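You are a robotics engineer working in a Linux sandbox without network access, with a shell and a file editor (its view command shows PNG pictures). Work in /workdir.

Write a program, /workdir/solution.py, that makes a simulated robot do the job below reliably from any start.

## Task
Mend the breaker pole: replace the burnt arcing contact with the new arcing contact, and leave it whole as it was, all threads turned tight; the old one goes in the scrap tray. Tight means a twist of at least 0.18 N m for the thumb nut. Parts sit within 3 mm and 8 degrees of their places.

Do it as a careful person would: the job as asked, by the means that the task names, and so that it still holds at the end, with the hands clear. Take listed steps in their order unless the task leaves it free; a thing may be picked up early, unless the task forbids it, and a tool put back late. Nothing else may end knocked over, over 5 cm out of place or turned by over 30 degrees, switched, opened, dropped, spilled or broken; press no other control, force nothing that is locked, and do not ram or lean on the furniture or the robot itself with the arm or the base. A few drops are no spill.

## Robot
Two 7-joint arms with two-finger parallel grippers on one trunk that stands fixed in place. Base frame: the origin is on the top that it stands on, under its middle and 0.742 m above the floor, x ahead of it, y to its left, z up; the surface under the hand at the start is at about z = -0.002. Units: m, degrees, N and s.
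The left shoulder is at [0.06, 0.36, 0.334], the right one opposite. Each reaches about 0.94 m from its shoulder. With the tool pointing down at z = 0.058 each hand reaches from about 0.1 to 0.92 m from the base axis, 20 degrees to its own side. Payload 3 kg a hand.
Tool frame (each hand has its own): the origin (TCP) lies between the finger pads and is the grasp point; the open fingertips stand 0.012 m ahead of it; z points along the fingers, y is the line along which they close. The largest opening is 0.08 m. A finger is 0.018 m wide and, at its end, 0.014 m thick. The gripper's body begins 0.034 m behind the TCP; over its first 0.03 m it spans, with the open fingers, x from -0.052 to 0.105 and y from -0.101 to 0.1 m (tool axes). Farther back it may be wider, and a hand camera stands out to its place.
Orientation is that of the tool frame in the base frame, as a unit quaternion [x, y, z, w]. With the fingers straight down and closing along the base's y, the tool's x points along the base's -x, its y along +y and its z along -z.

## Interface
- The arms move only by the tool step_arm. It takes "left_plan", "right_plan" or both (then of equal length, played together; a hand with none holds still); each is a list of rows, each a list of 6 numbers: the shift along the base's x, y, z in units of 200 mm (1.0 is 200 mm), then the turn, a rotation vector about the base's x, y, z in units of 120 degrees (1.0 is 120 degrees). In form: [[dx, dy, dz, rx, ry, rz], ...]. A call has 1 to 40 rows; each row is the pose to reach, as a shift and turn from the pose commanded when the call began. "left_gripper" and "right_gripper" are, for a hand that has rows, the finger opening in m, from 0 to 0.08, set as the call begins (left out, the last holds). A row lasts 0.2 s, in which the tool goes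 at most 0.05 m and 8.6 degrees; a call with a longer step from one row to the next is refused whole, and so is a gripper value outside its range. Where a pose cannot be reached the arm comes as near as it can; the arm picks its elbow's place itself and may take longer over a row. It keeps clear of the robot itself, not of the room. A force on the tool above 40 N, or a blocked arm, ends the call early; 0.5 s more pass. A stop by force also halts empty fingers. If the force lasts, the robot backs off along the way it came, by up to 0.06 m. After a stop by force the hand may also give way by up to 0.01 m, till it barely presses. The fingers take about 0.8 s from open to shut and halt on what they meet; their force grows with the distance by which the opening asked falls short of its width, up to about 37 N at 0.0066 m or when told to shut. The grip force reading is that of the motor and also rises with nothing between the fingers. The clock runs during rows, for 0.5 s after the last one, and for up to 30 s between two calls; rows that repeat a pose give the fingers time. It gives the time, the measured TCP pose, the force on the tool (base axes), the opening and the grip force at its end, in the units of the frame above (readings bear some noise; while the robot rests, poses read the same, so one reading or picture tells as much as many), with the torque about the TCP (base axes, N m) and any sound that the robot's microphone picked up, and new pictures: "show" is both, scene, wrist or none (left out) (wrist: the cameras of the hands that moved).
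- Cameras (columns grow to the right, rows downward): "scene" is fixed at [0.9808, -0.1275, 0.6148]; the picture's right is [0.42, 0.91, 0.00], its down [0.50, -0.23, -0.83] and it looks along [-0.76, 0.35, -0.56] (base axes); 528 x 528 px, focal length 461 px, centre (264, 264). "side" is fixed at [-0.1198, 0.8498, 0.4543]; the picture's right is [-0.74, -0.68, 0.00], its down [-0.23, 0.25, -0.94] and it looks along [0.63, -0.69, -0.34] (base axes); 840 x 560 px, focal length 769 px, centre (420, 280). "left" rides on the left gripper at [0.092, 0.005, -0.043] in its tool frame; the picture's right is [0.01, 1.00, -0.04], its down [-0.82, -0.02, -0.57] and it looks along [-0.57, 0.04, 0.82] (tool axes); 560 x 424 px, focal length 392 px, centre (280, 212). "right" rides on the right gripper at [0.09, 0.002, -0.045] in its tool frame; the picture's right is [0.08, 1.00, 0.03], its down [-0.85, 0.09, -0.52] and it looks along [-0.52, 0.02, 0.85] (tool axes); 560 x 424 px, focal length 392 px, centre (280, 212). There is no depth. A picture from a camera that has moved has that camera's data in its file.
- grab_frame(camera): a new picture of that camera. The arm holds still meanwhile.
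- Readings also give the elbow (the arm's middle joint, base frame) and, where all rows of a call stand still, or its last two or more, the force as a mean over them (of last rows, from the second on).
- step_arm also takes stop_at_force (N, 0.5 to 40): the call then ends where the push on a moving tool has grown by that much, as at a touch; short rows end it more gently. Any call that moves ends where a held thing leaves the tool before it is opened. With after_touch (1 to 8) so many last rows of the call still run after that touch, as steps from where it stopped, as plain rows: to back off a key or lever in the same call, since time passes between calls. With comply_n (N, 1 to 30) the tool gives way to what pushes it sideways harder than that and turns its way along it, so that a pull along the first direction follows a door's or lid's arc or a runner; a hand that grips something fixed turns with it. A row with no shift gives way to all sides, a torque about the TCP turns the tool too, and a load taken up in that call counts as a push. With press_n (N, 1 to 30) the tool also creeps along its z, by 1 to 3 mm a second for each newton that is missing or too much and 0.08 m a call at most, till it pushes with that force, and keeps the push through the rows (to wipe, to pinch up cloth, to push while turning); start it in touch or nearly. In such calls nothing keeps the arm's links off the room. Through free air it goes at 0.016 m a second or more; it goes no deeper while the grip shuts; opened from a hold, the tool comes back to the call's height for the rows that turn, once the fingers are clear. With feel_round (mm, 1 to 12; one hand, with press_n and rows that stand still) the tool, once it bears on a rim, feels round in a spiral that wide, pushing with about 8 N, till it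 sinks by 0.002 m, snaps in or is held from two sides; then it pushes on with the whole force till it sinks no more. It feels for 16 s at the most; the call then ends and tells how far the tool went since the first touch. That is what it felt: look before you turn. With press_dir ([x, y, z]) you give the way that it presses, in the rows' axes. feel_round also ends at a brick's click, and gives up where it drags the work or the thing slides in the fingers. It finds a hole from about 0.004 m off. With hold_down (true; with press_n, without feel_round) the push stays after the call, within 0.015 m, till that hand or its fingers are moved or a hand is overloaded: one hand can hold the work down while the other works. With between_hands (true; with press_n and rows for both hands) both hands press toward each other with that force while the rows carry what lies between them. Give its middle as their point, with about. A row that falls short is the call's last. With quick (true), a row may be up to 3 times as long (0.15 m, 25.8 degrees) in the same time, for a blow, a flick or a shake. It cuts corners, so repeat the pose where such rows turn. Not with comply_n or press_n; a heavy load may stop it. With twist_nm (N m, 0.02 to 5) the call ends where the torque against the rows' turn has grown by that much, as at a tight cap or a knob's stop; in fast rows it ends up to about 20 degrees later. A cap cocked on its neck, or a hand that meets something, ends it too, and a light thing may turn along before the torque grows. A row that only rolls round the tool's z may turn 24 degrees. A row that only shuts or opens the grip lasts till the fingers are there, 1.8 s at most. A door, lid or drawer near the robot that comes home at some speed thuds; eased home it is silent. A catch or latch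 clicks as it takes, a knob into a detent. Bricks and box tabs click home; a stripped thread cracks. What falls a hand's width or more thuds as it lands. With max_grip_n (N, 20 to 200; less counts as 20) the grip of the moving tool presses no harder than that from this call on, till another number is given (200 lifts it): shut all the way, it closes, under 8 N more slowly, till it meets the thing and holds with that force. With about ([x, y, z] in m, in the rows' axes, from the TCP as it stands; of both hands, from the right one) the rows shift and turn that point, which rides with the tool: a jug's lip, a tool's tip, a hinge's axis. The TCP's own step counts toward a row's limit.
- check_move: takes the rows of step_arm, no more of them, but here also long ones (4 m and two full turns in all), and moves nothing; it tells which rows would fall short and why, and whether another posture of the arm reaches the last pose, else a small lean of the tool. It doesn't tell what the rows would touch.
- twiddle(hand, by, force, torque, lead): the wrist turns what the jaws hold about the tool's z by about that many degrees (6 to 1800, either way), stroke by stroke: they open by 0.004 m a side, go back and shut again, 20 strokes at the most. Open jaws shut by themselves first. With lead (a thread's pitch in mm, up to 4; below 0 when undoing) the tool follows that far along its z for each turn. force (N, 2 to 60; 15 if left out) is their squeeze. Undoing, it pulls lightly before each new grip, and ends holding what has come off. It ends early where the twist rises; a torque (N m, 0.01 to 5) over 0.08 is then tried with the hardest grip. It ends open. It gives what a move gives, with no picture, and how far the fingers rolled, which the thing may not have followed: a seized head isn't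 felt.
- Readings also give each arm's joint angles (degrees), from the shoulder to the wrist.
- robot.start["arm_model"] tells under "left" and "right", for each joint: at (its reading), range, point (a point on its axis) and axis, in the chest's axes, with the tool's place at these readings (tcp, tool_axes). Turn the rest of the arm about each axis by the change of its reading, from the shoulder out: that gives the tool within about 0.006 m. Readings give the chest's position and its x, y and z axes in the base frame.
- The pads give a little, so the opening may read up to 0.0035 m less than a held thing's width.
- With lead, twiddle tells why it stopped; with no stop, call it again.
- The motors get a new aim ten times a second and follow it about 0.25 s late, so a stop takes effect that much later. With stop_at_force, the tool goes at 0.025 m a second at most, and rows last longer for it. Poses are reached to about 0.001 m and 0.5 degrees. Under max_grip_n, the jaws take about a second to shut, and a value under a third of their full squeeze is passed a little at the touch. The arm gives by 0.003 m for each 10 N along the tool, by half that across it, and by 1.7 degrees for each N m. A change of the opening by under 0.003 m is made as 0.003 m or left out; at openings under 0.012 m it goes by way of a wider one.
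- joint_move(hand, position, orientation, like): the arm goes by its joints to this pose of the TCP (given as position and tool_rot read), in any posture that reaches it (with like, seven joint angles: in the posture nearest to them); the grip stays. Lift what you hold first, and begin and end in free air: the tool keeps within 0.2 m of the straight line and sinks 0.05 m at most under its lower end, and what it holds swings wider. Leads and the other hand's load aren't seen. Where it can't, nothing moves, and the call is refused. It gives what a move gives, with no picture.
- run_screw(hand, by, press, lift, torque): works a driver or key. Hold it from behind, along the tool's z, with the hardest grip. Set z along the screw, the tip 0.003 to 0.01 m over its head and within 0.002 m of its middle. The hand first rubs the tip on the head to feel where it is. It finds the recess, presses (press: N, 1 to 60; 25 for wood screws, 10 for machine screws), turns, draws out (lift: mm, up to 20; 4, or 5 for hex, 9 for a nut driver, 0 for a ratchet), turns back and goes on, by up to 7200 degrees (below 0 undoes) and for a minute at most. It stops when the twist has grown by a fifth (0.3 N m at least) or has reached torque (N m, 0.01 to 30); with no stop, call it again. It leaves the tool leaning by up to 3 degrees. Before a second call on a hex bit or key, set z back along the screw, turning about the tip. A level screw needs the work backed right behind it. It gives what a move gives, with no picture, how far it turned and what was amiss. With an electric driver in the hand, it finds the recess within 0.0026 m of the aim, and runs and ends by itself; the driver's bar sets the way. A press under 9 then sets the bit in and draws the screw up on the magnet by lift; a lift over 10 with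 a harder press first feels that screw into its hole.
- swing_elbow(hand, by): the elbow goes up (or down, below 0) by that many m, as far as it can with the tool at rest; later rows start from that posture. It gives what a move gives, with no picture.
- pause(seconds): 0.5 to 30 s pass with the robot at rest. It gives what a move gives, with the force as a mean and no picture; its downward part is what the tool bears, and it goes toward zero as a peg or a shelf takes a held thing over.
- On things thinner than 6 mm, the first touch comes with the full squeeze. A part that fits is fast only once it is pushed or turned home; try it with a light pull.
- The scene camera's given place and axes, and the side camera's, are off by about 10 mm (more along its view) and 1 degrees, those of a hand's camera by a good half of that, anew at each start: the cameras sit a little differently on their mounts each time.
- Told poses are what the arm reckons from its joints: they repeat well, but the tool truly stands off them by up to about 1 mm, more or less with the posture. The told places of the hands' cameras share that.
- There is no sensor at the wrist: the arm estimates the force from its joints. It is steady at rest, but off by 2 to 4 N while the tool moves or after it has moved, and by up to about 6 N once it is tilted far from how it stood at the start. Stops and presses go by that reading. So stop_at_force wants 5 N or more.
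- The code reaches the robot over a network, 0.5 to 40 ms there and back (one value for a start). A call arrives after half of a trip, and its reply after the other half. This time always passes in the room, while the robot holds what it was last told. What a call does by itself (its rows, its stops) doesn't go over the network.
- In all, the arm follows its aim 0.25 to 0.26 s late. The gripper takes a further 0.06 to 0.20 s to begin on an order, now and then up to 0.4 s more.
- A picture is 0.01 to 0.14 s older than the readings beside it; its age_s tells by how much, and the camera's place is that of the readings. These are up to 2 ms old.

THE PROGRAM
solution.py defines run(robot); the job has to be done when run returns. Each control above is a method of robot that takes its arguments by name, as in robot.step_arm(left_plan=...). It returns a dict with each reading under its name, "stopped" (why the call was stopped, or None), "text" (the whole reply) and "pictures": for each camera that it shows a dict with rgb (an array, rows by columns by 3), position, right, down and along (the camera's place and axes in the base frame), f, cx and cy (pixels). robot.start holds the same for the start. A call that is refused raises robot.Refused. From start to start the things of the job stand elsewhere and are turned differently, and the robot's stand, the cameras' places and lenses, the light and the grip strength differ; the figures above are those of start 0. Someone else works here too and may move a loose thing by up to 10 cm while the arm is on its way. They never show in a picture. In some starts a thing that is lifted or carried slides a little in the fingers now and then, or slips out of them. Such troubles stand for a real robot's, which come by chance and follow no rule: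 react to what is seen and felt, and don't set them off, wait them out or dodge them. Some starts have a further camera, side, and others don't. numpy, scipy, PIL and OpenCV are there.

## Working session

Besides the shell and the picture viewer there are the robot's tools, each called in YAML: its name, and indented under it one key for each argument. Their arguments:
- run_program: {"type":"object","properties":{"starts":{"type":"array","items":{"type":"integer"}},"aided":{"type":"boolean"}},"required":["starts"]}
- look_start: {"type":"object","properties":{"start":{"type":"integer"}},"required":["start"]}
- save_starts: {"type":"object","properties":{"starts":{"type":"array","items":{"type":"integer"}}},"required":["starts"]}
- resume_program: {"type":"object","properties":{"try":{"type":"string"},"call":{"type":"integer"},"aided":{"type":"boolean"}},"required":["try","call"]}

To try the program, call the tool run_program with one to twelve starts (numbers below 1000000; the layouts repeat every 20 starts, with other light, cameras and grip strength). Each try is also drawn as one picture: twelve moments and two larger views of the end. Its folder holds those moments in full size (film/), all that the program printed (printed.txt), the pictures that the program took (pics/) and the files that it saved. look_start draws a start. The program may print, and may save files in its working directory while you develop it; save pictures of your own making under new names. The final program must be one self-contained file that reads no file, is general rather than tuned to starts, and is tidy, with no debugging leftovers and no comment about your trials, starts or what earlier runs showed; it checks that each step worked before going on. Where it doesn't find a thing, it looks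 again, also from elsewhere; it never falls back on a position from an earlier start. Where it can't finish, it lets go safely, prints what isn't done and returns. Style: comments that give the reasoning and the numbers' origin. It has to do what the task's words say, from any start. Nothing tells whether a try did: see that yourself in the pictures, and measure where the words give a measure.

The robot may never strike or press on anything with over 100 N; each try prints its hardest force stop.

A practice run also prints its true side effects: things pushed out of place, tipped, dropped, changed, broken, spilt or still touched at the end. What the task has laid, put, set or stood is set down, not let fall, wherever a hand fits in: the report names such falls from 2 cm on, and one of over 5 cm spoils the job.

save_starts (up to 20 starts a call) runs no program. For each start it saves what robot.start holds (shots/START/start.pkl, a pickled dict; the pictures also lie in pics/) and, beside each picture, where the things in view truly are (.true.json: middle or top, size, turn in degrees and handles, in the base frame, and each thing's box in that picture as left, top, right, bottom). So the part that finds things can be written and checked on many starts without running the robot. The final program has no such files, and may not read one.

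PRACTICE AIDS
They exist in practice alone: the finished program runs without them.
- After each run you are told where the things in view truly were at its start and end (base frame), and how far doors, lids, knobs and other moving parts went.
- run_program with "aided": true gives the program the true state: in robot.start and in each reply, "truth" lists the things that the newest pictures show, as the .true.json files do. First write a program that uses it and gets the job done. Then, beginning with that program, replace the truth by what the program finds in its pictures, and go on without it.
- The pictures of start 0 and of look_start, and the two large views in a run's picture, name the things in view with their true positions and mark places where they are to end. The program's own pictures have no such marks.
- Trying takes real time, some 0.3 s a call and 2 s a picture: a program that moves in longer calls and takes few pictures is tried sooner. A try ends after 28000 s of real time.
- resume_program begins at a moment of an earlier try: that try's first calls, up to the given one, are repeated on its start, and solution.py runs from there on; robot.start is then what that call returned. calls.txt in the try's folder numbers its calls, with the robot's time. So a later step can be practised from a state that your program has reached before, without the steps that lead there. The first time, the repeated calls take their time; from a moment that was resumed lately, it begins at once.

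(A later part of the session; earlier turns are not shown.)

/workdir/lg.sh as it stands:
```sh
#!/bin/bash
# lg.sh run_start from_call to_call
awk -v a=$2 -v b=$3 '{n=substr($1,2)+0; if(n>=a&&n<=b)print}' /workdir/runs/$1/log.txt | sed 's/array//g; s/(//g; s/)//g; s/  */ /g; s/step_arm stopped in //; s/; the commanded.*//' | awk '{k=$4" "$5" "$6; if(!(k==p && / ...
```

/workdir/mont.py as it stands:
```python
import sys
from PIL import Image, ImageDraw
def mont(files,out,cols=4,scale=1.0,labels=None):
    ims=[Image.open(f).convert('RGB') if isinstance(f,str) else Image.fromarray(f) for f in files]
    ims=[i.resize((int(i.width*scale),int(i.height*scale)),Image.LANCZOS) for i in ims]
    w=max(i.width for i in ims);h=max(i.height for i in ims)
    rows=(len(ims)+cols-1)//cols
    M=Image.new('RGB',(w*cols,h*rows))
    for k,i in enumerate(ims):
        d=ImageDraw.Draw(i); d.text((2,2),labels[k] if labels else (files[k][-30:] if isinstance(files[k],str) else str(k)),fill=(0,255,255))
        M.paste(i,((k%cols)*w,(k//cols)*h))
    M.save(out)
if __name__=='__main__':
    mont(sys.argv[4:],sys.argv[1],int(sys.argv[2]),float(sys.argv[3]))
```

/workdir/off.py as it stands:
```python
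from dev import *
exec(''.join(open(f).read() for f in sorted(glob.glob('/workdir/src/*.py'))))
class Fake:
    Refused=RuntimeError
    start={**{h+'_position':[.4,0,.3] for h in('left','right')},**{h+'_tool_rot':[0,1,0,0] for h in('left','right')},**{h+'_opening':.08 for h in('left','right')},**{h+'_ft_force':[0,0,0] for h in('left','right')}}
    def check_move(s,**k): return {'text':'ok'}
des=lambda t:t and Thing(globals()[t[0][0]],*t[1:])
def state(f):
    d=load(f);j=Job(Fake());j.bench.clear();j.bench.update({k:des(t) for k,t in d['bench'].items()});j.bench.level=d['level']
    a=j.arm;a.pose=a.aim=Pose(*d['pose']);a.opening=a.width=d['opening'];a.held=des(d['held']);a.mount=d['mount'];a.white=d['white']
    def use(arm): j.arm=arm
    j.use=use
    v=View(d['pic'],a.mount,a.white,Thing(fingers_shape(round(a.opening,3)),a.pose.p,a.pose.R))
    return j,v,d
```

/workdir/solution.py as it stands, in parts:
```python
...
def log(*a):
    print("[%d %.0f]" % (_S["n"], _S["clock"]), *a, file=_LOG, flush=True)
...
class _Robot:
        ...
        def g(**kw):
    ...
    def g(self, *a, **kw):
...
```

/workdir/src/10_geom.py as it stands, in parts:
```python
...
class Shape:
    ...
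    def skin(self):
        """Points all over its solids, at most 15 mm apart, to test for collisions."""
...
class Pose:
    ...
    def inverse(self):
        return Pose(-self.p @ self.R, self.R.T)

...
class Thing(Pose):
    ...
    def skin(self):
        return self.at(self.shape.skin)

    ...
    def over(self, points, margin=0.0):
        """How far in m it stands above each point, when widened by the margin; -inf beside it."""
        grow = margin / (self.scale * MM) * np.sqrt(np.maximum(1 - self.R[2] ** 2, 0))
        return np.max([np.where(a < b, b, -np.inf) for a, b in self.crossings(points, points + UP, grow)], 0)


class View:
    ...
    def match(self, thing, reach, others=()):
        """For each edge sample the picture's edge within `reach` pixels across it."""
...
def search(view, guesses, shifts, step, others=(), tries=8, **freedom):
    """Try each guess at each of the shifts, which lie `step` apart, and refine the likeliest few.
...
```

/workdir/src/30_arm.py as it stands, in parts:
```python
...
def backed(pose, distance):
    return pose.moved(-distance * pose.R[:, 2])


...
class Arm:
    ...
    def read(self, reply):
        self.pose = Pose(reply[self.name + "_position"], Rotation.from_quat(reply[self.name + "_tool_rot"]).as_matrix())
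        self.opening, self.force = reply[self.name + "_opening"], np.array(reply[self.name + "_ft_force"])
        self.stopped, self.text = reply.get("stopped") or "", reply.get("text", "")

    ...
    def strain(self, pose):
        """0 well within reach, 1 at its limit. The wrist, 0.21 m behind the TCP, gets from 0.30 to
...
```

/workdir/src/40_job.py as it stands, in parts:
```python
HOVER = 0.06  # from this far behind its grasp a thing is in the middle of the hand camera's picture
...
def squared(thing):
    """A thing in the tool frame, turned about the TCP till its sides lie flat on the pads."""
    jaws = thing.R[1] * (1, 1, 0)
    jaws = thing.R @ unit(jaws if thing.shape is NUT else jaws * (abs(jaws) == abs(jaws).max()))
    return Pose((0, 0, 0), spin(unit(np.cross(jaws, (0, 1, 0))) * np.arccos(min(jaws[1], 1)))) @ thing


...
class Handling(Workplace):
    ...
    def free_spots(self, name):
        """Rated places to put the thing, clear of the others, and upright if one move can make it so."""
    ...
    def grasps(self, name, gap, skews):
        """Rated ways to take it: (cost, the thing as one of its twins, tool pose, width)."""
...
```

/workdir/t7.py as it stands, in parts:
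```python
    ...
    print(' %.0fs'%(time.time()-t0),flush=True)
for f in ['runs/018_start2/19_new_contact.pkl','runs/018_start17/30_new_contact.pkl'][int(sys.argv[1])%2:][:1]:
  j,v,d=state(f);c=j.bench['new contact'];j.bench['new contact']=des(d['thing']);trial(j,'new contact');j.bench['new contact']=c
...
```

run_program:
  starts: [2,17,14,15,18,19,0,1,3,10,9,6]
  aided: true

```text
start 2: the program ran to its end; ended at 1024 s after 637 calls; force stops 0; side effects: none; picture: runs/019_start2/film.png
truly, at the start (base frame, m): arcing contact middle [0.327, 0.151, 0.013], turned 95.0 degrees; arc hood middle [0.269, -0.043, 0.069], turned -96.0 degrees; thumb nut middle [0.276, 0.023, 0.053], turned -5.0 degrees; thumb nut middle [0.263, -0.108, 0.054], turned -124.0 degrees; pole scrap top [0.275, -0.296, -0.006], turned -92.0 degrees; leaflet middle [0.537, -0.103, 0.13], turned -102.0 degrees
truly, at the end (base frame, m): arcing contact middle [0.27, -0.043, 0.048], turned 85.0 degrees; arc hood middle [0.27, -0.042, 0.069], turned 85.0 degrees; thumb nut middle [0.276, 0.023, 0.058], turned 53.0 degrees; thumb nut middle [0.263, -0.108, 0.058], turned 25.0 degrees; burnt arcing contact middle [0.288, -0.297, 0.017], turned -92.0 degrees; pole scrap top [0.275, -0.296, -0.006], turned -92.0 degrees
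calls 637 clock 1024 pics 65 real 1128 cpu 101

start 17: the program ran to its end; ended at 1630 s after 1063 calls; force stops 0; side effects: none; picture: runs/019_start17/film.png
truly, at the start (base frame, m): arcing contact middle [0.238, 0.348, 0.013], turned -102.0 degrees; arc hood middle [0.37, 0.1, 0.069], turned -84.0 degrees; thumb nut middle [0.363, 0.165, 0.053], turned 157.0 degrees; thumb nut middle [0.376, 0.035, 0.054], turned 38.0 degrees; pole scrap top [0.432, -0.154, -0.006], turned -93.0 degrees; leaflet middle [0.594, 0.21, 0.13], turned -103.0 degrees; scrap tray middle [0.432, -0.154, 0.005], turned -93.0 degrees
truly, at the end (base frame, m): arcing contact middle [0.37, 0.1, 0.048], turned 96.0 degrees; arc hood middle [0.369, 0.1, 0.069], turned -84.0 degrees; thumb nut middle [0.363, 0.165, 0.059], turned 23.0 degrees; thumb nut middle [0.376, 0.035, 0.059], turned -128.0 degrees; burnt arcing contact middle [0.43, -0.156, 0.017], turned -93.0 degrees; pole scrap top [0.432, -0.154, -0.006], turned -93.0 degrees
calls 1063 clock 1630 pics 115 real 1656 cpu 159

start 14: the program ran to its end; ended at 1140 s after 708 calls; force stops 0; side effects: none; picture: runs/019_start14/film.png
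truly, at the start (base frame, m): arcing contact middle [0.23, 0.137, 0.019], turned -32.0 degrees; arc hood middle [0.321, -0.059, 0.073], turned -94.0 degrees; thumb nut middle [0.325, 0.005, 0.057], turned -94.0 degrees; thumb nut middle [0.317, -0.122, 0.057], turned -94.0 degrees; pole scrap top [0.337, -0.306, 0.0], turned -89.0 degrees; leaflet middle [0.54, 0.012, 0.128], turned -81.0 degrees; scrap tray middle [0.337, -0.306, 0.012], turned -89.0 degrees
truly, at the end (base frame, m): arcing contact middle [0.322, -0.058, 0.053], turned -94.0 degrees; arc hood middle [0.322, -0.059, 0.073], turned -94.0 degrees; thumb nut middle [0.325, 0.005, 0.063], turned -38.0 degrees; thumb nut middle [0.317, -0.123, 0.063], turned 11.0 degrees; burnt arcing contact middle [0.353, -0.351, 0.007], turned -58.0 degrees; pole scrap top [0.338, -0.307, 0.0], turned -89.0 degrees
calls 708 clock 1140 pics 66 real 1254 cpu 110

start 15: the program ran to its end; ended at 932 s after 584 calls; force stops 0; side effects: none; picture: runs/019_start15/film.png
truly, at the start (base frame, m): arcing contact middle [0.243, 0.155, 0.014], turned -62.0 degrees; arc hood middle [0.383, -0.013, 0.07], turned -89.0 degrees; thumb nut middle [0.382, 0.053, 0.053], turned -89.0 degrees; thumb nut middle [0.384, -0.079, 0.055], turned 89.0 degrees; pole scrap top [0.389, -0.28, -0.006], turned -90.0 degrees; leaflet middle [0.608, 0.067, 0.124], turned -81.0 degrees; scrap tray middle [0.389, -0.28, 0.006], turned -90.0 degrees
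truly, at the end (base frame, m): arcing contact middle [0.383, -0.013, 0.048], turned -90.0 degrees; arc hood middle [0.384, -0.013, 0.07], turned -89.0 degrees; thumb nut middle [0.382, 0.053, 0.058], turned 16.0 degrees; thumb nut middle [0.384, -0.079, 0.058], turned 80.0 degrees; burnt arcing contact middle [0.402, -0.249, 0.005], turned -123.0 degrees; pole scrap top [0.387, -0.28, -0.006], turned -89.0 degrees
calls 584 clock 932 pics 59 real 1042 cpu 96

start 18: the program ran to its end; ended at 991 s after 606 calls; force stops 0; side effects: none; picture: runs/019_start18/film.png
truly, at the start (base frame, m): arcing contact middle [0.223, 0.096, 0.017], turned -35.0 degrees; arc hood middle [0.365, 0.085, 0.076], turned -87.0 degrees; thumb nut middle [0.36, 0.154, 0.061], turned -114.0 degrees; thumb nut middle [0.369, 0.016, 0.059], turned 115.0 degrees; pole scrap top [0.405, -0.173, -0.003], turned -99.0 degrees; leaflet middle [0.595, 0.202, 0.126], turned -101.0 degrees
truly, at the end (base frame, m): arcing contact middle [0.364, 0.086, 0.054], turned -87.0 degrees; arc hood middle [0.411, -0.419, 0.025], turned -42.0 degrees; contact keeper middle [0.526, 0.011, 0.003], turned 82.0 degrees; thumb nut middle [0.277, 0.031, 0.001], turned 147.0 degrees; thumb nut middle [0.321, 0.331, 0.001], turned 158.0 degrees; burnt arcing contact middle [0.405, -0.172, 0.021], turned -99.0 degrees; pole scrap top [0.405, -0.173, -0.003], turned -99.0 degrees
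Stopped: the keeper can't be found. Not done: put on the keeper; put on the hood; put on the right nut; put on the left nut
calls 606 clock 991 pics 62 real 1134 cpu 155

start 19: the program ran to its end; ended at 1025 s after 600 calls; force stops 0; side effects: none; picture: runs/019_start19/film.png
truly, at the start (base frame, m): arcing contact middle [0.357, 0.135, 0.021], turned -176.0 degrees; arc hood middle [0.309, -0.016, 0.078], turned -89.0 degrees; thumb nut middle [0.308, 0.051, 0.063], turned -131.0 degrees; thumb nut middle [0.31, -0.084, 0.061], turned -89.0 degrees; pole scrap top [0.358, -0.277, 0.001], turned -86.0 degrees; leaflet middle [0.543, -0.091, 0.125], turned -75.0 degrees; scrap tray middle [0.358, -0.277, 0.012], turned -86.0 degrees
truly, at the end (base frame, m): 
Stopped: there is no free place for it. Not done: put on the right nut; put on the left nut
calls 600 clock 1025 pics 54 real 1183 cpu 134

start 0: the program ran to its end; ended at 1198 s after 754 calls; force stops 0; side effects: none; picture: runs/019_start0/film.png
truly, at the start (base frame, m): arcing contact middle [0.266, 0.347, 0.022], turned 10.0 degrees; arc hood middle [0.341, 0.145, 0.079], turned -88.0 degrees; thumb nut middle [0.339, 0.212, 0.062], turned -88.0 degrees; thumb nut middle [0.344, 0.077, 0.062], turned -88.0 degrees; pole scrap top [0.372, -0.115, 0.002], turned -105.0 degrees; leaflet middle [0.625, 0.045, 0.124], turned -80.0 degrees; scrap tray middle [0.372, -0.115, 0.013], turned -105.0 degrees
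truly, at the end (base frame, m): arcing contact middle [0.4, -0.272, 0.005], turned 170.0 degrees; arc hood middle [0.518, -0.363, 0.03], turned -88.0 degrees; contact keeper middle [0.201, -0.031, 0.005], turned -88.0 degrees; thumb nut middle [0.41, 0.39, 0.006], turned -32.0 degrees; thumb nut middle [0.2, 0.09, 0.006], turned -39.0 degrees; burnt arcing contact middle [0.348, -0.108, 0.021], turned -105.0 degrees; pole scrap top [0.372, -0.114, 0.002], turned -105.0 degrees
Stopped: it slipped out of the fingers. Not done: put on the new contact; put on the keeper; put on the hood; put on the right nut; put on the left nut
calls 754 clock 1198 pics 77 real 1347 cpu 155

start 1: the program ran to its end; ended at 1079 s after 693 calls; force stops 0; side effects: none; picture: runs/019_start1/film.png
truly, at the start (base frame, m): arcing contact middle [0.267, 0.182, 0.023], turned -28.0 degrees; arc hood middle [0.27, -0.001, 0.086], turned -83.0 degrees; thumb nut middle [0.261, 0.072, 0.069], turned 65.0 degrees; thumb nut middle [0.278, -0.074, 0.067], turned -83.0 degrees; pole scrap top [0.335, -0.281, 0.001], turned -87.0 degrees; leaflet middle [0.537, -0.021, 0.123], turned -67.0 degrees
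truly, at the end (base frame, m): arcing contact middle [0.288, 0.002, 0.057], turned -83.0 degrees; arc hood middle [0.319, 0.241, 0.032], turned -38.0 degrees; contact keeper middle [0.47, -0.3, 0.005], turned -83.0 degrees; thumb nut middle [0.41, 0.3, 0.006], turned -32.0 degrees; thumb nut middle [0.56, -0.39, 0.006], turned -22.0 degrees; burnt arcing contact middle [0.336, -0.28, 0.027], turned -87.0 degrees; pole scrap top [0.335, -0.281, 0.001], turned -87.0 degrees
Stopped: it isn't where it was. Not done: put on the new contact; put on the keeper; put on the hood; put on the right nut; put on the left nut
calls 693 clock 1079 pics 81 real 1189 cpu 151

start 3: the program ran to its end; ended at 952 s after 600 calls; force stops 0; side effects: none; picture: runs/019_start3/film.png
truly, at the start (base frame, m): arcing contact middle [0.334, 0.329, 0.016], turned -150.0 degrees; arc hood middle [0.358, 0.011, 0.073], turned -94.0 degrees; thumb nut middle [0.362, 0.078, 0.057], turned -94.0 degrees; thumb nut middle [0.354, -0.056, 0.057], turned -94.0 degrees; pole scrap top [0.348, -0.266, -0.004], turned -83.0 degrees; leaflet middle [0.626, -0.086, 0.122], turned -88.0 degrees; scrap tray middle [0.348, -0.266, 0.008], turned -83.0 degrees
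truly, at the end (base frame, m): arcing contact middle [0.357, 0.012, 0.052], turned 86.0 degrees; arc hood middle [0.358, 0.011, 0.073], turned -94.0 degrees; thumb nut middle [0.362, 0.078, 0.062], turned -82.0 degrees; thumb nut middle [0.354, -0.056, 0.062], turned -72.0 degrees; burnt arcing contact middle [0.35, -0.265, 0.003], turned -84.0 degrees; pole scrap top [0.348, -0.266, -0.004], turned -83.0 degrees
calls 600 clock 952 pics 58 real 1053 cpu 84

start 10: the program ran to its end; ended at 948 s after 561 calls; force stops 0; side effects: none; picture: runs/019_start10/film.png
truly, at the start (base frame, m): arcing contact middle [0.133, 0.054, 0.021], turned 46.0 degrees; arc hood middle [0.285, 0.085, 0.075], turned -87.0 degrees; thumb nut middle [0.282, 0.149, 0.061], turned 9.0 degrees; thumb nut middle [0.288, 0.021, 0.06], turned -32.0 degrees; pole scrap top [0.333, -0.171, 0.002], turned -89.0 degrees; leaflet middle [0.517, 0.11, 0.122], turned -85.0 degrees; scrap tray middle [0.333, -0.171, 0.013], turned -89.0 degrees
truly, at the end (base frame, m): arcing contact middle [0.285, 0.086, 0.055], turned -87.0 degrees; arc hood middle [0.285, 0.085, 0.075], turned -87.0 degrees; thumb nut middle [0.282, 0.149, 0.066], turned -48.0 degrees; thumb nut middle [0.288, 0.021, 0.066], turned -64.0 degrees; burnt arcing contact middle [0.345, -0.171, 0.024], turned -89.0 degrees; pole scrap top [0.333, -0.171, 0.002], turned -89.0 degrees
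calls 561 clock 948 pics 54 real 1101 cpu 105

start 9: the program ran to its end; ended at 1267 s after 818 calls; force stops 0; side effects: none; picture: runs/019_start9/film.png
truly, at the start (base frame, m): arcing contact middle [0.273, 0.198, 0.024], turned 60.0 degrees; arc hood middle [0.311, 0.066, 0.085], turned -84.0 degrees; thumb nut middle [0.303, 0.138, 0.067], turned -84.0 degrees; thumb nut middle [0.319, -0.005, 0.067], turned -84.0 degrees; pole scrap top [0.364, -0.225, 0.002], turned -74.0 degrees; leaflet middle [0.568, 0.024, 0.136], turned -88.0 degrees
truly, at the end (base frame, m): arcing contact middle [0.31, 0.067, 0.062], turned 96.0 degrees; arc hood middle [0.31, 0.066, 0.085], turned -84.0 degrees; thumb nut middle [0.436, 0.394, 0.013], turned 131.0 degrees; thumb nut middle [0.319, -0.005, 0.073], turned 70.0 degrees; burnt arcing contact middle [0.376, -0.222, 0.028], turned -74.0 degrees; pole scrap top [0.364, -0.225, 0.002], turned -74.0 degrees
Stopped: it isn't where it was. Not done: put on the left nut
calls 818 clock 1268 pics 95 real 1380 cpu 151

start 6: the program ran to its end; ended at 1019 s after 610 calls; force stops 0; side effects: none; picture: runs/019_start6/film.png
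truly, at the start (base frame, m): arcing contact middle [0.359, 0.158, 0.015], turned -137.0 degrees; arc hood middle [0.261, 0.009, 0.073], turned -94.0 degrees; thumb nut middle [0.266, 0.076, 0.057], turned 54.0 degrees; thumb nut middle [0.257, -0.059, 0.057], turned 115.0 degrees; pole scrap top [0.293, -0.25, -0.005], turned -105.0 degrees; leaflet middle [0.493, 0.076, 0.124], turned -93.0 degrees; scrap tray middle [0.293, -0.25, 0.007], turned -105.0 degrees
truly, at the end (base frame, m): arcing contact middle [0.262, 0.009, 0.051], turned 86.0 degrees; arc hood middle [0.262, 0.009, 0.073], turned -94.0 degrees; thumb nut middle [0.266, 0.076, 0.062], turned -111.0 degrees; thumb nut middle [0.257, -0.059, 0.062], turned -81.0 degrees; burnt arcing contact middle [0.293, -0.254, 0.019], turned -104.0 degrees; pole scrap top [0.293, -0.25, -0.005], turned -105.0 degrees
calls 610 clock 1019 pics 59 real 1144 cpu 104
```

```bash
cd /workdir; cat > ev.py <<'EOF'
import sys,re,glob
for d in sys.argv[1:]:
  for f in sorted(glob.glob(f'/workdir/runs/{d}/log.txt')):
    out=[];L=open(f).read().split('\n')
    for i,l in enumerate(L):
        m=re.match(r'\[(\d+) \d+\] (.*)',l)
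        if not m: continue
        n,t=m.groups()
        if t.startswith('!! Slip'): out.append(f'|{n} '+('drop' if any('INJ' in x for x in L[i-4:i]) else 'SLIP'))
        elif t.startswith('!!'): out.append(f'|{n} '+' '.join(t.split()[2:])[-16:])
        elif t.startswith('inspect'):
            p=L[i-1].split();e=re.search(r'\), \S+, (\d+)\)',L[i-1]);r=re.search(r'ERR \[(.*)\].*tilt (\w+)',L[i-1])
            err=r and max(abs(float(x)) for x in r.group(1).split())
            out.append(f"{p[2].split('_',1)[-1][:4]}{p[3][1:]}:{e and e.group(1)}"+(f"(T{r.group(2)},e{err:.0f})" if r and (err>3 or e and abs(int(e.group(1))-int(r.group(2)))>6) else ''))
        elif t.startswith('missed'): out.append('miss')
        elif 'force' in t and 'stopped' in t or 'blocked' in t: out.append(f'F{n}')
    print(f.split('/')[-2][4:],' '.join(out)[:620])
EOF
python ev.py '019_*'
```

```text
start0 |324 drop hood.75:0 |400 drop new_.90:98 |435 drop new_.90:96 |512 drop new_.86:45 |548 drop new_.85:96 |630 drop new_.90:96 new_.95:96 |710 drop new_.91:96
start1 |152 drop left.88:0 |343 drop burn.94:0 |382 drop new_.96:0 |426 drop new_.91:96 |452 n't where it was new_.88:96 |478 n't where it was new_.89:96 |503 n't where it was new_.89:96 |528 n't where it was new_.94:96 |553 n't where it was new_.89:90 |578 n't where it was new_.88:90 |603 n't where it was new_.90:96 |637 n't where it was new_.90:96 |663 n't where it was new_.88:96 |689 n't where it was
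start10 new_.63:96(T0,e215) new_.00:0 |332 drop righ.89:0 miss
start14 |189 drop left.92:0 |316 drop righ.98:0 |398 drop burn.91:96 |435 drop burn.93:96 |531 drop hood.74:0 |571 drop hood.90:0 |601 drop hood.91:0 miss
start15 |257 drop righ.99:0 |295 drop righ.93:0 |332 drop hood.00:0 |404 drop burn.94:98 |515 drop righ.97:0
start17 |303 drop righ.91:0 |414 drop new_.98:0 |534 drop righ.99:0 |574 drop righ.99:0 |619 drop righ.98:0 miss left.00:180 |767 dn't close on it left.99:180 |798 SLIP left.92:90 |836 drop left.90:90 left.92:90 |905 n't where it was left.96:90 left.94:0 |980 SLIP left.93:0 |1014 drop left.91:0
start18 |164 drop left.94:0 |290 drop righ.98:0 |375 drop keep.99:0 miss |459 drop keep.97:0 |495 drop keep.99:0 |532 drop keep.24:90(T0,e27) |602 r can't be found
start19 |347 drop keep.00:0 |442 drop keep.00:0 |523 drop righ.96:180 |593 ree place for it
start2 |280 SLIP hood.98:90 |387 drop keep.92:0 hood.99:0 |504 drop hood.85:0 |566 SLIP righ.91:0 miss
start3 |348 drop burn.93:96 |414 drop new_.89:0 |470 drop keep.00:0
start6 |408 drop keep.94:0 |474 drop hood.77:0 |560 drop left.89:0 miss
start9 |279 drop righ.97:0 |311 drop hood.90:0 |374 drop keep.93:0 |529 SLIP left.88:90 |555 n't where it was left.87:90 |581 n't where it was left.85:90 |607 n't where it was left.82:90 |633 n't where it was left.85:90 |659 n't where it was left.83:90 |685 n't where it was left.85:90 |711 n't where it was left.87:90 |737 n't where it was left.85:90 |763 n't where it was left.84:90 |789 n't where it was left.86:90 |815 n't where it was
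```

```bash
cd /workdir && ./lg.sh 019_start0 452 760 130 | grep "plan.*take\|down\|INJ\|check_move" | head -14; ./lg.sh 019_start1 444 452 140; ./lg.sh 019_start9 545 556 140; ./lg.sh 019_start18 548 602 110 | grep wide| head -5;  ./lg.sh 019_start19 540 600 170 | awk 'NR<5||NR%8==0'; ls runs/019_start1/*new* runs/019_start9/*left* | grep png | tr '\n' ' ' | sed 's/runs.019_start//g' | cut -c1-900
```

```text
[454 758] plan 0.9s new contact right 'take yaw 136 tilt 0', 'put', [214., 180., 21.], 1, 0, 0.008
[464 776] plan 0.1s new contact right 'take yaw 136 tilt 0', 'put', [215., 180., 21.], 1, 0, 0.016
[471 792] down [ 0.03 -0.3 -0.09]
[475 795] plan 0.9s new contact right 'take yaw -179 tilt 0', 'put', [300., 344., 11.], 91, 0, 0.016
[486 813] plan 0.1s new contact right 'take yaw -179 tilt 0', 'put', [300., 344., 11.], 91, 0, 0.016
[493 828] down [ 0.42 0.25 -0.05]
[497 831] plan 0.6s new contact right 'take yaw 91 tilt 0', 'put', [ 386., -270., 11.], -179, 0, 0.016
[509 845] plan 0.2s new contact right 'take yaw 91 tilt 1', 'put', [ 386., -270., 12.], -179, 1, 0.016
[512 847] INJECTED DROP [ 365. -159. 88.]
[532 873] plan 0.6s new contact right 'take yaw 96 tilt 20', 'put', [ 401., -379., 43.], 96, 25, 0.016
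[545 906] plan 0.1s new contact right 'take yaw 97 tilt 20', 'put', [ 401., -379., 42.], 97, 25, 0.016
[548 908] INJECTED DROP [ 395. -233. 88.]
[567 931] plan 1.1s new contact right 'take yaw 116 tilt 0', 'put', [ 413., -364., 11.], 26, 0, 0.016
[581 958] plan 0.1s new contact right 'take yaw 115 tilt 0', 'put', [ 413., -364., 11.], 25, 0, 0.016
[444 725] 28_new_contact 0.91 [262.2, -1.6, 61.1], 7.0, 96 ERR [-0.1 -0.5 1.4] yaw -0.0 tilt 90 inspect
[444 725] inspect 4.8s True
[444 725] >> put_on new contact
[445 725] plan 2.3s new contact right 'take yaw -173 tilt 35', 'put', [ 401., -430., 35.], -83, 61, 0.016
[452 739] 31_new_contact 0.54 [262.3, -1.5, 61.1], 7.5, 96 ERR [ 0. -0.1 1.4] yaw 0.5 tilt 90
[452 739] !! Mishap it isn't where it was
[452 739] >> hunt new contact
[547 884] 38_left_nut 0.88 [429.7, 388.7, 12.2], 40.7, 90 ERR [ 0.1 0.2 -0.8] yaw -0.3 tilt 90 inspect
[547 884] inspect 3.3s True
[547 884] >> put_on left nut
[548 884] plan 1.3s left nut left 'take yaw 41 tilt 47', 'put', [547., 378., 15.], 41, 23, 0.016
[555 897] 41_left_nut 0.66 [429.5, 388.1, 12.2], -138.5, 90 ERR [-0.1 -0.3 -0.8] yaw 0.5 tilt 90
[555 897] !! Mishap it isn't where it was
[555 897] >> hunt left nut
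[555 889] 39_keeper 0.00 None wide
[560 899] 40_keeper 0.29 [336.5, 79.8, 44. ], 2.7, 0 ERR [-189.5 68.8 48.2] yaw 10.7 tilt 0 wide
[565 908] 41_keeper 0.00 None wide
[570 917] 42_keeper 0.43 [324.4, 69.5, 8.4], 12.3, 90 ERR [-194.6 60. 5.4] yaw 20.3 tilt 0 wide
[575 926] 43_keeper 0.00 None wide
[541 885] 34_right_nut 0.96 [239. , -58.4, 13.2], -0.9, 180 ERR [1. 0.6 0.3] yaw 64.1 tilt 180 inspect
[541 885] inspect 5.0s True
[541 885] >> put_on right nut
[542 885] check_move right hand would fall short: row 8, 9, 10, 11, 12, 13 row 8: joint 3, 7 at its end 1 is at the shoulder; short by 0.006 m and 6.0 degrees; another po
[557 914] 37_right_nut 0.95 [238.6, -59. , 12.6], 79.1, 180 ERR [ 0.6 -0. -0.3] yaw -35.9 tilt 180
[574 944] 39_right_nut 0.99 [300.6, 229.3, 12.7], -91.2, 180 ERR [ 0.6 0.3 -0.2] yaw -25.2 tilt 180
[593 981] plan 3.7s right nut right None
[594 1012] row 3 right hand: touch
1/21_new_contact.png 1/23_new_contact.png 1/24_new_contact.png 1/25_new_contact.png 1/26_new_contact.png 1/28_new_contact.png 1/29_new_contact.png 1/30_new_contact.png 1/31_new_contact.png 1/32_new_contact.png 1/33_new_contact.png 1/34_new_contact.png 1/35_new_contact.png 1/36_new_contact.png 1/37_new_contact.png 1/38_new_contact.png 1/39_new_contact.png 1/40_new_contact.png 1/41_new_contact.png 1/42_new_contact.png 1/43_new_contact.png 1/44_new_contact.png 1/45_new_contact.png 1/46_new_contact.png 1/47_new_contact.png 1/48_new_contact.png 1/49_new_contact.png 1/50_new_contact.png 1/51_new_contact.png 1/52_new_contact.png 1/53_new_contact.png 1/54_new_contact.png 1/55_new_contact.png 1/56_new_contact.png 1/57_new_contact.png 1/58_new_contact.png 1/59_new_contact.png 1/60_new_contact.png 1/61_new_contact.png 1/62_new_contact.png 1/63_new_contact.png 1/64_new_contact.png 1/65_new_contact.p
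```

```bash
cd /workdir && ./lg.sh 019_start19 541 600 330 | grep -v "held\|bare\|touch" | cut -c1-300 | awk '/check_move/{c++; if(c%5!=1)next} {print}' | head -24; ./lg.sh 019_start0 650 760 130 | grep "plan.*take\|down\|INJ\|check_move" | head -7; cd runs; python ../mont.py ../v/m.png 3 0.7 019_start1/31_new_contact.png 019_start9/41_left_nut.png 019_start18/36_keeper.png 019_start18/37_keeper.png 019_start18/38_keeper.png 019_start19/37_right_nut.png
```

```text
[541 885] 34_right_nut 0.96 [239. , -58.4, 13.2], -0.9, 180 ERR [1. 0.6 0.3] yaw 64.1 tilt 180 inspect
[541 885] inspect 5.0s True
[541 885] >> put_on right nut
[542 885] check_move right hand would fall short: row 8, 9, 10, 11, 12, 13 row 8: joint 3, 7 at its end 1 is at the shoulder; short by 0.006 m and 6.0 degrees; another posture of the arm reaches the last pose
[549 900] plan 2.4s right nut left 'take yaw -1 tilt 20', 'put', [300., 230., 13.], 179, 20, 0.016
[557 914] 37_right_nut 0.95 [238.6, -59. , 12.6], 79.1, 180 ERR [ 0.6 -0. -0.3] yaw -35.9 tilt 180
[564 923] plan 0.1s right nut left 'take yaw -11 tilt 20', 'put', [299., 230., 13.], 169, 20, 0.016
[565 925] carry z0.108 op 25.8 grip 30 ERR [ 0.7 -0.6 -0.3] yaw -35.2 tilt 179 tool [ 0.7 0.5 -0.6]
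[567 932] carry z0.093 op 25.8 grip 30 ERR [-0.1 1. -0.1] yaw -35.2 tilt 179 tool [ 0.3 1. -0.2]
[571 942] down [-0.03 -0.18 -0.16]
[574 944] 39_right_nut 0.99 [300.6, 229.3, 12.7], -91.2, 180 ERR [ 0.6 0.3 -0.2] yaw -25.2 tilt 180
[574 944] >> put_on right nut
[579 956] plan 4.1s right nut right 'take yaw 119 tilt 0', 'put', [300., 330., 10.], 119, 0, 0.016
[587 971] 40_right_nut 0.85 [300.7, 229. , 13.3], -89.1, 180 ERR [0.7 0.1 0.4] yaw -23.1 tilt 180
[593 981] plan 2.6s right nut right None
[593 981] !! Mishap there is no free place for it
[593 981] plan 3.8s right nut right None
[593 981] plan 3.7s right nut right None
[593 981] plan 3.7s right nut right None
[593 981] plan 3.6s right nut right None
[593 981] plan 3.7s right nut right None
[593 981] plan 3.6s right nut right None
[593 981] plan 3.6s right nut right None
[593 981] plan 3.7s right nut right None
[664 1066] plan 0.2s new contact right 'take yaw 35 tilt 20', 'put', [ 251., -114., 36.], 79, 62, 0.016
[672 1082] down [ 0.38 -0.28 4.28]
[692 1104] plan 0.7s new contact right 'take yaw 79 tilt 0', 'put', [303., -6., 11.], 79, 0, 0.016
[703 1123] plan 0.0s new contact right 'take yaw 79 tilt 0', 'put', [303., -6., 11.], 79, 0, 0.016
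[710 1130] INJECTED DROP [304. 1. 42.]
[729 1153] plan 0.8s new contact right 'take yaw 79 tilt 0', 'put', [ 403., -256., 11.], 79, 0, 0.016
[741 1174] plan 0.1s new contact right 'take yaw 79 tilt 0', 'put', [ 403., -256., 11.], 79, 0, 0.016
```

View /workdir/v/m.png

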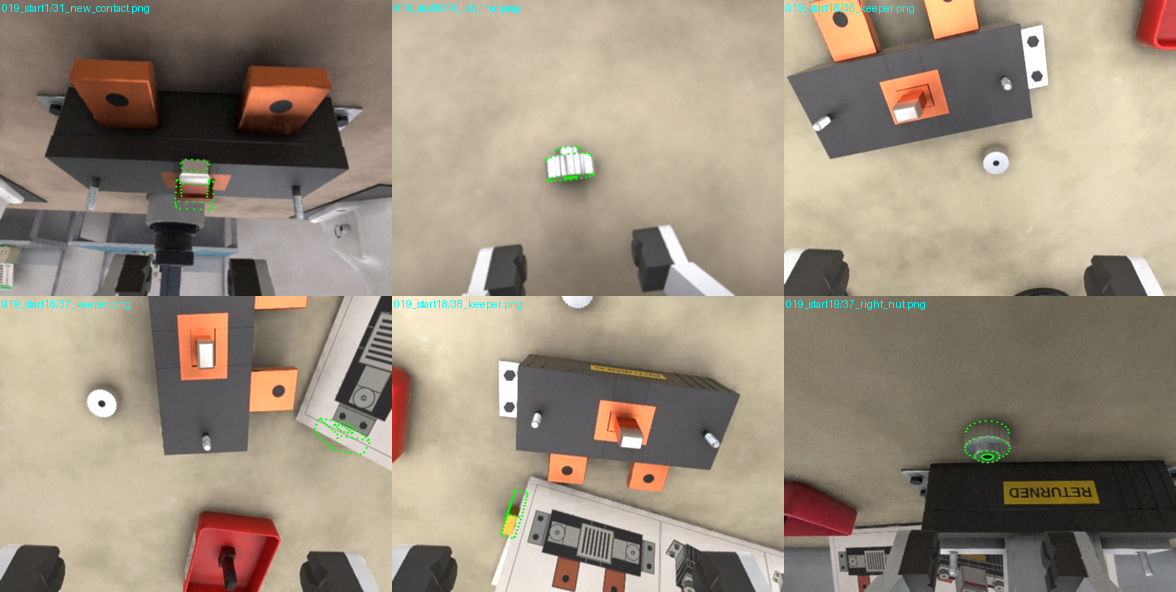

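```bash
cd /workdir && ./lg.sh 019_start0 648 692 140 | grep -v "bare\|>>"; ls runs/019_start0/*new*pkl | sed 's/.*\///' | tr '\n' ' ' | sed 's/_new_contact.pkl//g'; ./lg.sh 019_start0 472 497 100 | grep _new; cat > t6.py <<'EOF'
from off import *
import sys
j,v,d=state(sys.argv[1]);name='new contact';x=des(d['thing']);j.bench[name]=x
goals=[g for c,g in j.free_spots(name) if 10<g.tilt<20];print(len(goals),x.p,x.R[:,2])
for c,twin,take,w in j.grasps(name,.016,[0]):
  if w<.02 and c<150:
    grasp=squared(take.inverse@twin).inverse;put=goals[0]@grasp
    if put.tilt>116:
      a=j.right
      print(round(c),round(take.yaw),round(180-take.tilt),round(180-put.tilt),'%.2f %.2f'%(a.strain(take),j.left.strain(take)),[k for k,t in j.bench.items() if k!=name and max(t.over(a.skin(p,w+.016),.002).max() for p in (take,backed(take,HOVER)))>0],round((a.skin(take,w+.016)[:,2].min()-j.bench.level)*1e3),sum(a.strain(g@grasp)<1 and j.bench.over(a.skin(g@grasp,w+.016),.008,[name]).max()<0 for g in goals[::5]))
EOF
```

```text
[648 1041] 48_new_contact 0.90 [ 512.2, -186.8, 7.2], -145.8, 96 ERR [-0.5 -0.1 -0.3] yaw 0.2 tilt 95 inspect
[648 1041] inspect 3.5s True
[649 1041] plan 1.4s new contact right 'take yaw 34 tilt 20', 'put', [ 251., -113., 36.], 79, 62, 0.016
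[657 1057] 51_new_contact 0.92 [ 512.3, -186.9, 7.2], -145.8, 96 ERR [-0.4 -0.2 -0.3] yaw 0.2 tilt 95
[664 1066] plan 0.2s new contact right 'take yaw 35 tilt 20', 'put', [ 251., -114., 36.], 79, 62, 0.016
[665 1068] carry z0.096 op 15.6 grip 37 ERR [ 0.2 -0.1 -0.2] yaw 0.4 tilt 95 tool [-0. 0.2 -0.2]
[666 1072] carry z0.117 op 15.6 grip 36 ERR [-0.1 -0.3 -0.1] yaw 0.4 tilt 13 tool [-0.1 -0.1 -0.3]
[669 1074] 52_held 0.67 [ 250. , -122.8, 85.4], -100.6, 4 ERR [-0.4 -3.4 5.2] yaw 0.4 tilt 13 [ 4.1 -1.02 10.11] 0.51 [-0.29 -0.45 0.53]
[670 1079] carry z0.047 op 15.6 grip 37 ERR [-1.3 -4.1 5.2] yaw 0.3 tilt 24 tool [-6.7 -0.5 -0.2]
[671 1081] row 10 right hand: touch
[672 1082] row 3 right hand: touch
[672 1082] down [ 0.38 -0.28 4.28]
[691 1104] 53_new_contact 0.95 [ 251.4, -114.9, 7.2], -100.7, 96 ERR [-0. -0.2 -0.3] yaw 0.3 tilt 95 inspect
[691 1104] inspect 3.9s True
[692 1104] plan 0.7s new contact right 'take yaw 79 tilt 0', 'put', [303., -6., 11.], 79, 0, 0.016
19 20 21 22 23 24 25 26 27 29 30 32 33 34 35 36 37 38 39 40 41 43 44 46 47 48 49 50 51 53 54 55 56 58 59 60 61 63 [474 795] 29_new_contact 0.87 [221.3, 180.3, 7.2], 1.0, 96 ERR [-0.4 -0.1 -0.3] yaw 0.0 tilt 95
[483 808] 30_new_contact 0.76 [220.5, 180.1, 7.2], 1.2, 96 ERR [-1.2 -0.4 -0.3] yaw 0.2 tilt 95
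[496 831] 32_new_contact 0.73 [301. , 308.3, 7.1], -88.8, 96 ERR [-0.5 0. -0.3] yaw 0.2 tilt 95
```

```bash
cd /workdir && for n in 29 32 53; do python t6.py runs/019_start0/${n}_new_contact.pkl; done; cat > t9.py <<'EOF'
from off import *
import re
ims=[];lab=[]
for lg in sorted(glob.glob('runs/01[89]_start*/log.txt')):
  for l in open(lg):
    m=re.search(r'(\d+_held) (\S+) .*ERR \[(.*?)\].*\[(.*?)\] (\S+) \[(.*?)\]',l)
    if m and (m.group(4)!=m.group(6) or float(m.group(5))<.6):
        print(lg[5:-8],m.group(1),m.group(2),m.group(5),'err',' '.join(m.group(3).split()),'x',' '.join(m.group(4).split()))
        if m.group(4)!=m.group(6):
            ims.append(cv2.resize(cv2.imread(lg[:-7]+m.group(1)+'.png')[224:,160:400,::-1],None,fx=1.2,fy=1.2));lab.append(lg[5:-8])
from mont import mont
mont(ims[:8],'v/m.png',4,labels=lab)
EOF
python t9.py; cat runs/01[89]_*/log.txt | grep -c _held
```

```text
405 [0.2213 0.1803 0.0072] [-0.9944 -0.0175 -0.1038]
60 1 20 62 0.83 2.67 ['stands'] 2 13
105 1 35 47 0.91 2.79 ['stands'] -16 21
60 -179 20 62 0.83 2.67 ['stands'] 2 0
105 -179 35 47 0.91 2.79 ['stands'] 2 0
141 -179 47 35 0.88 2.74 ['stands'] 2 16
405 [0.301  0.3083 0.0071] [-0.0199  0.9946 -0.1018]
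60 -89 20 62 1.36 1.76 [] 2 14
105 -89 35 47 2.13 1.52 [] -16 19
60 91 20 62 1.36 1.76 [] 2 0
105 91 35 47 2.13 1.52 [] 2 0
141 91 47 35 2.66 1.27 [] 2 16
411 [ 0.2514 -0.1149  0.0072] [-0.1851 -0.9771 -0.1045]
60 -101 20 62 2.15 0.46 [] 2 0
105 -101 35 47 2.72 0.86 [] 2 0
141 -101 47 35 3.05 1.09 ['stands'] 2 20
60 79 20 62 2.15 1.23 [] 2 14
105 79 35 47 2.72 1.23 [] -16 23
018_start11 35_held 0.65 0.65 err -0.2 1.5 2. x 1.75 -2.87 -4.18
018_start12 35_held 0.56 0.56 err 1.2 -0.6 -0.6 x 0. 0.29 -1.11
018_start2 33_held 0.72 0.67 err -0.8 0.1 2.8 x 3.5 -3.29 1.62
018_start2 48_held 0.72 0.7 err -0.2 0.2 3.3 x 4.95 -3.76 2.72
018_start2 63_held 0.78 0.7 err 0.4 1.1 0.2 x 1.91 -2.17 1.41
018_start2 68_held 0.79 0.72 err -0.2 0.4 2.4 x 1.29 -1.44 2.13
018_start6 14_held 0.57 0.57 err -1.1 0.4 -0.7 x -1.06 0.24 -1.49
018_start7 22_held 0.47 0.47 err 1.2 2.2 0.8 x 0.63 -0.17 -2.67
018_start7 34_held 0.56 0.56 err 1.1 -1.3 0.4 x -0.25 -0.18 -0.74
019_start0 52_held 0.67 0.51 err -0.4 -3.4 5.2 x 4.1 -1.02 10.11
019_start15 45_held 0.46 0.46 err -0.2 -0.5 -0.7 x 0.5 0.42 0.22
019_start17 53_held 0.69 0.59 err -0. -3.5 -2.1 x -3.78 3.21 -2.27
019_start19 21_held 0.27 0.25 err -0.4 -4.6 4. x 6.14 -3.81 -7.96
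019_start2 15_held 0.68 0.67 err -1.8 -0.3 1.3 x 3.22 -0.7 -7.53
019_start2 40_held 0.73 0.15 err -0.5 1. 0.7 x 0.39 6.63 -0.37
019_start3 05_held 0.53 0.53 err 0.6 0. 0. x -0.05 0.08 -1.25
253
```

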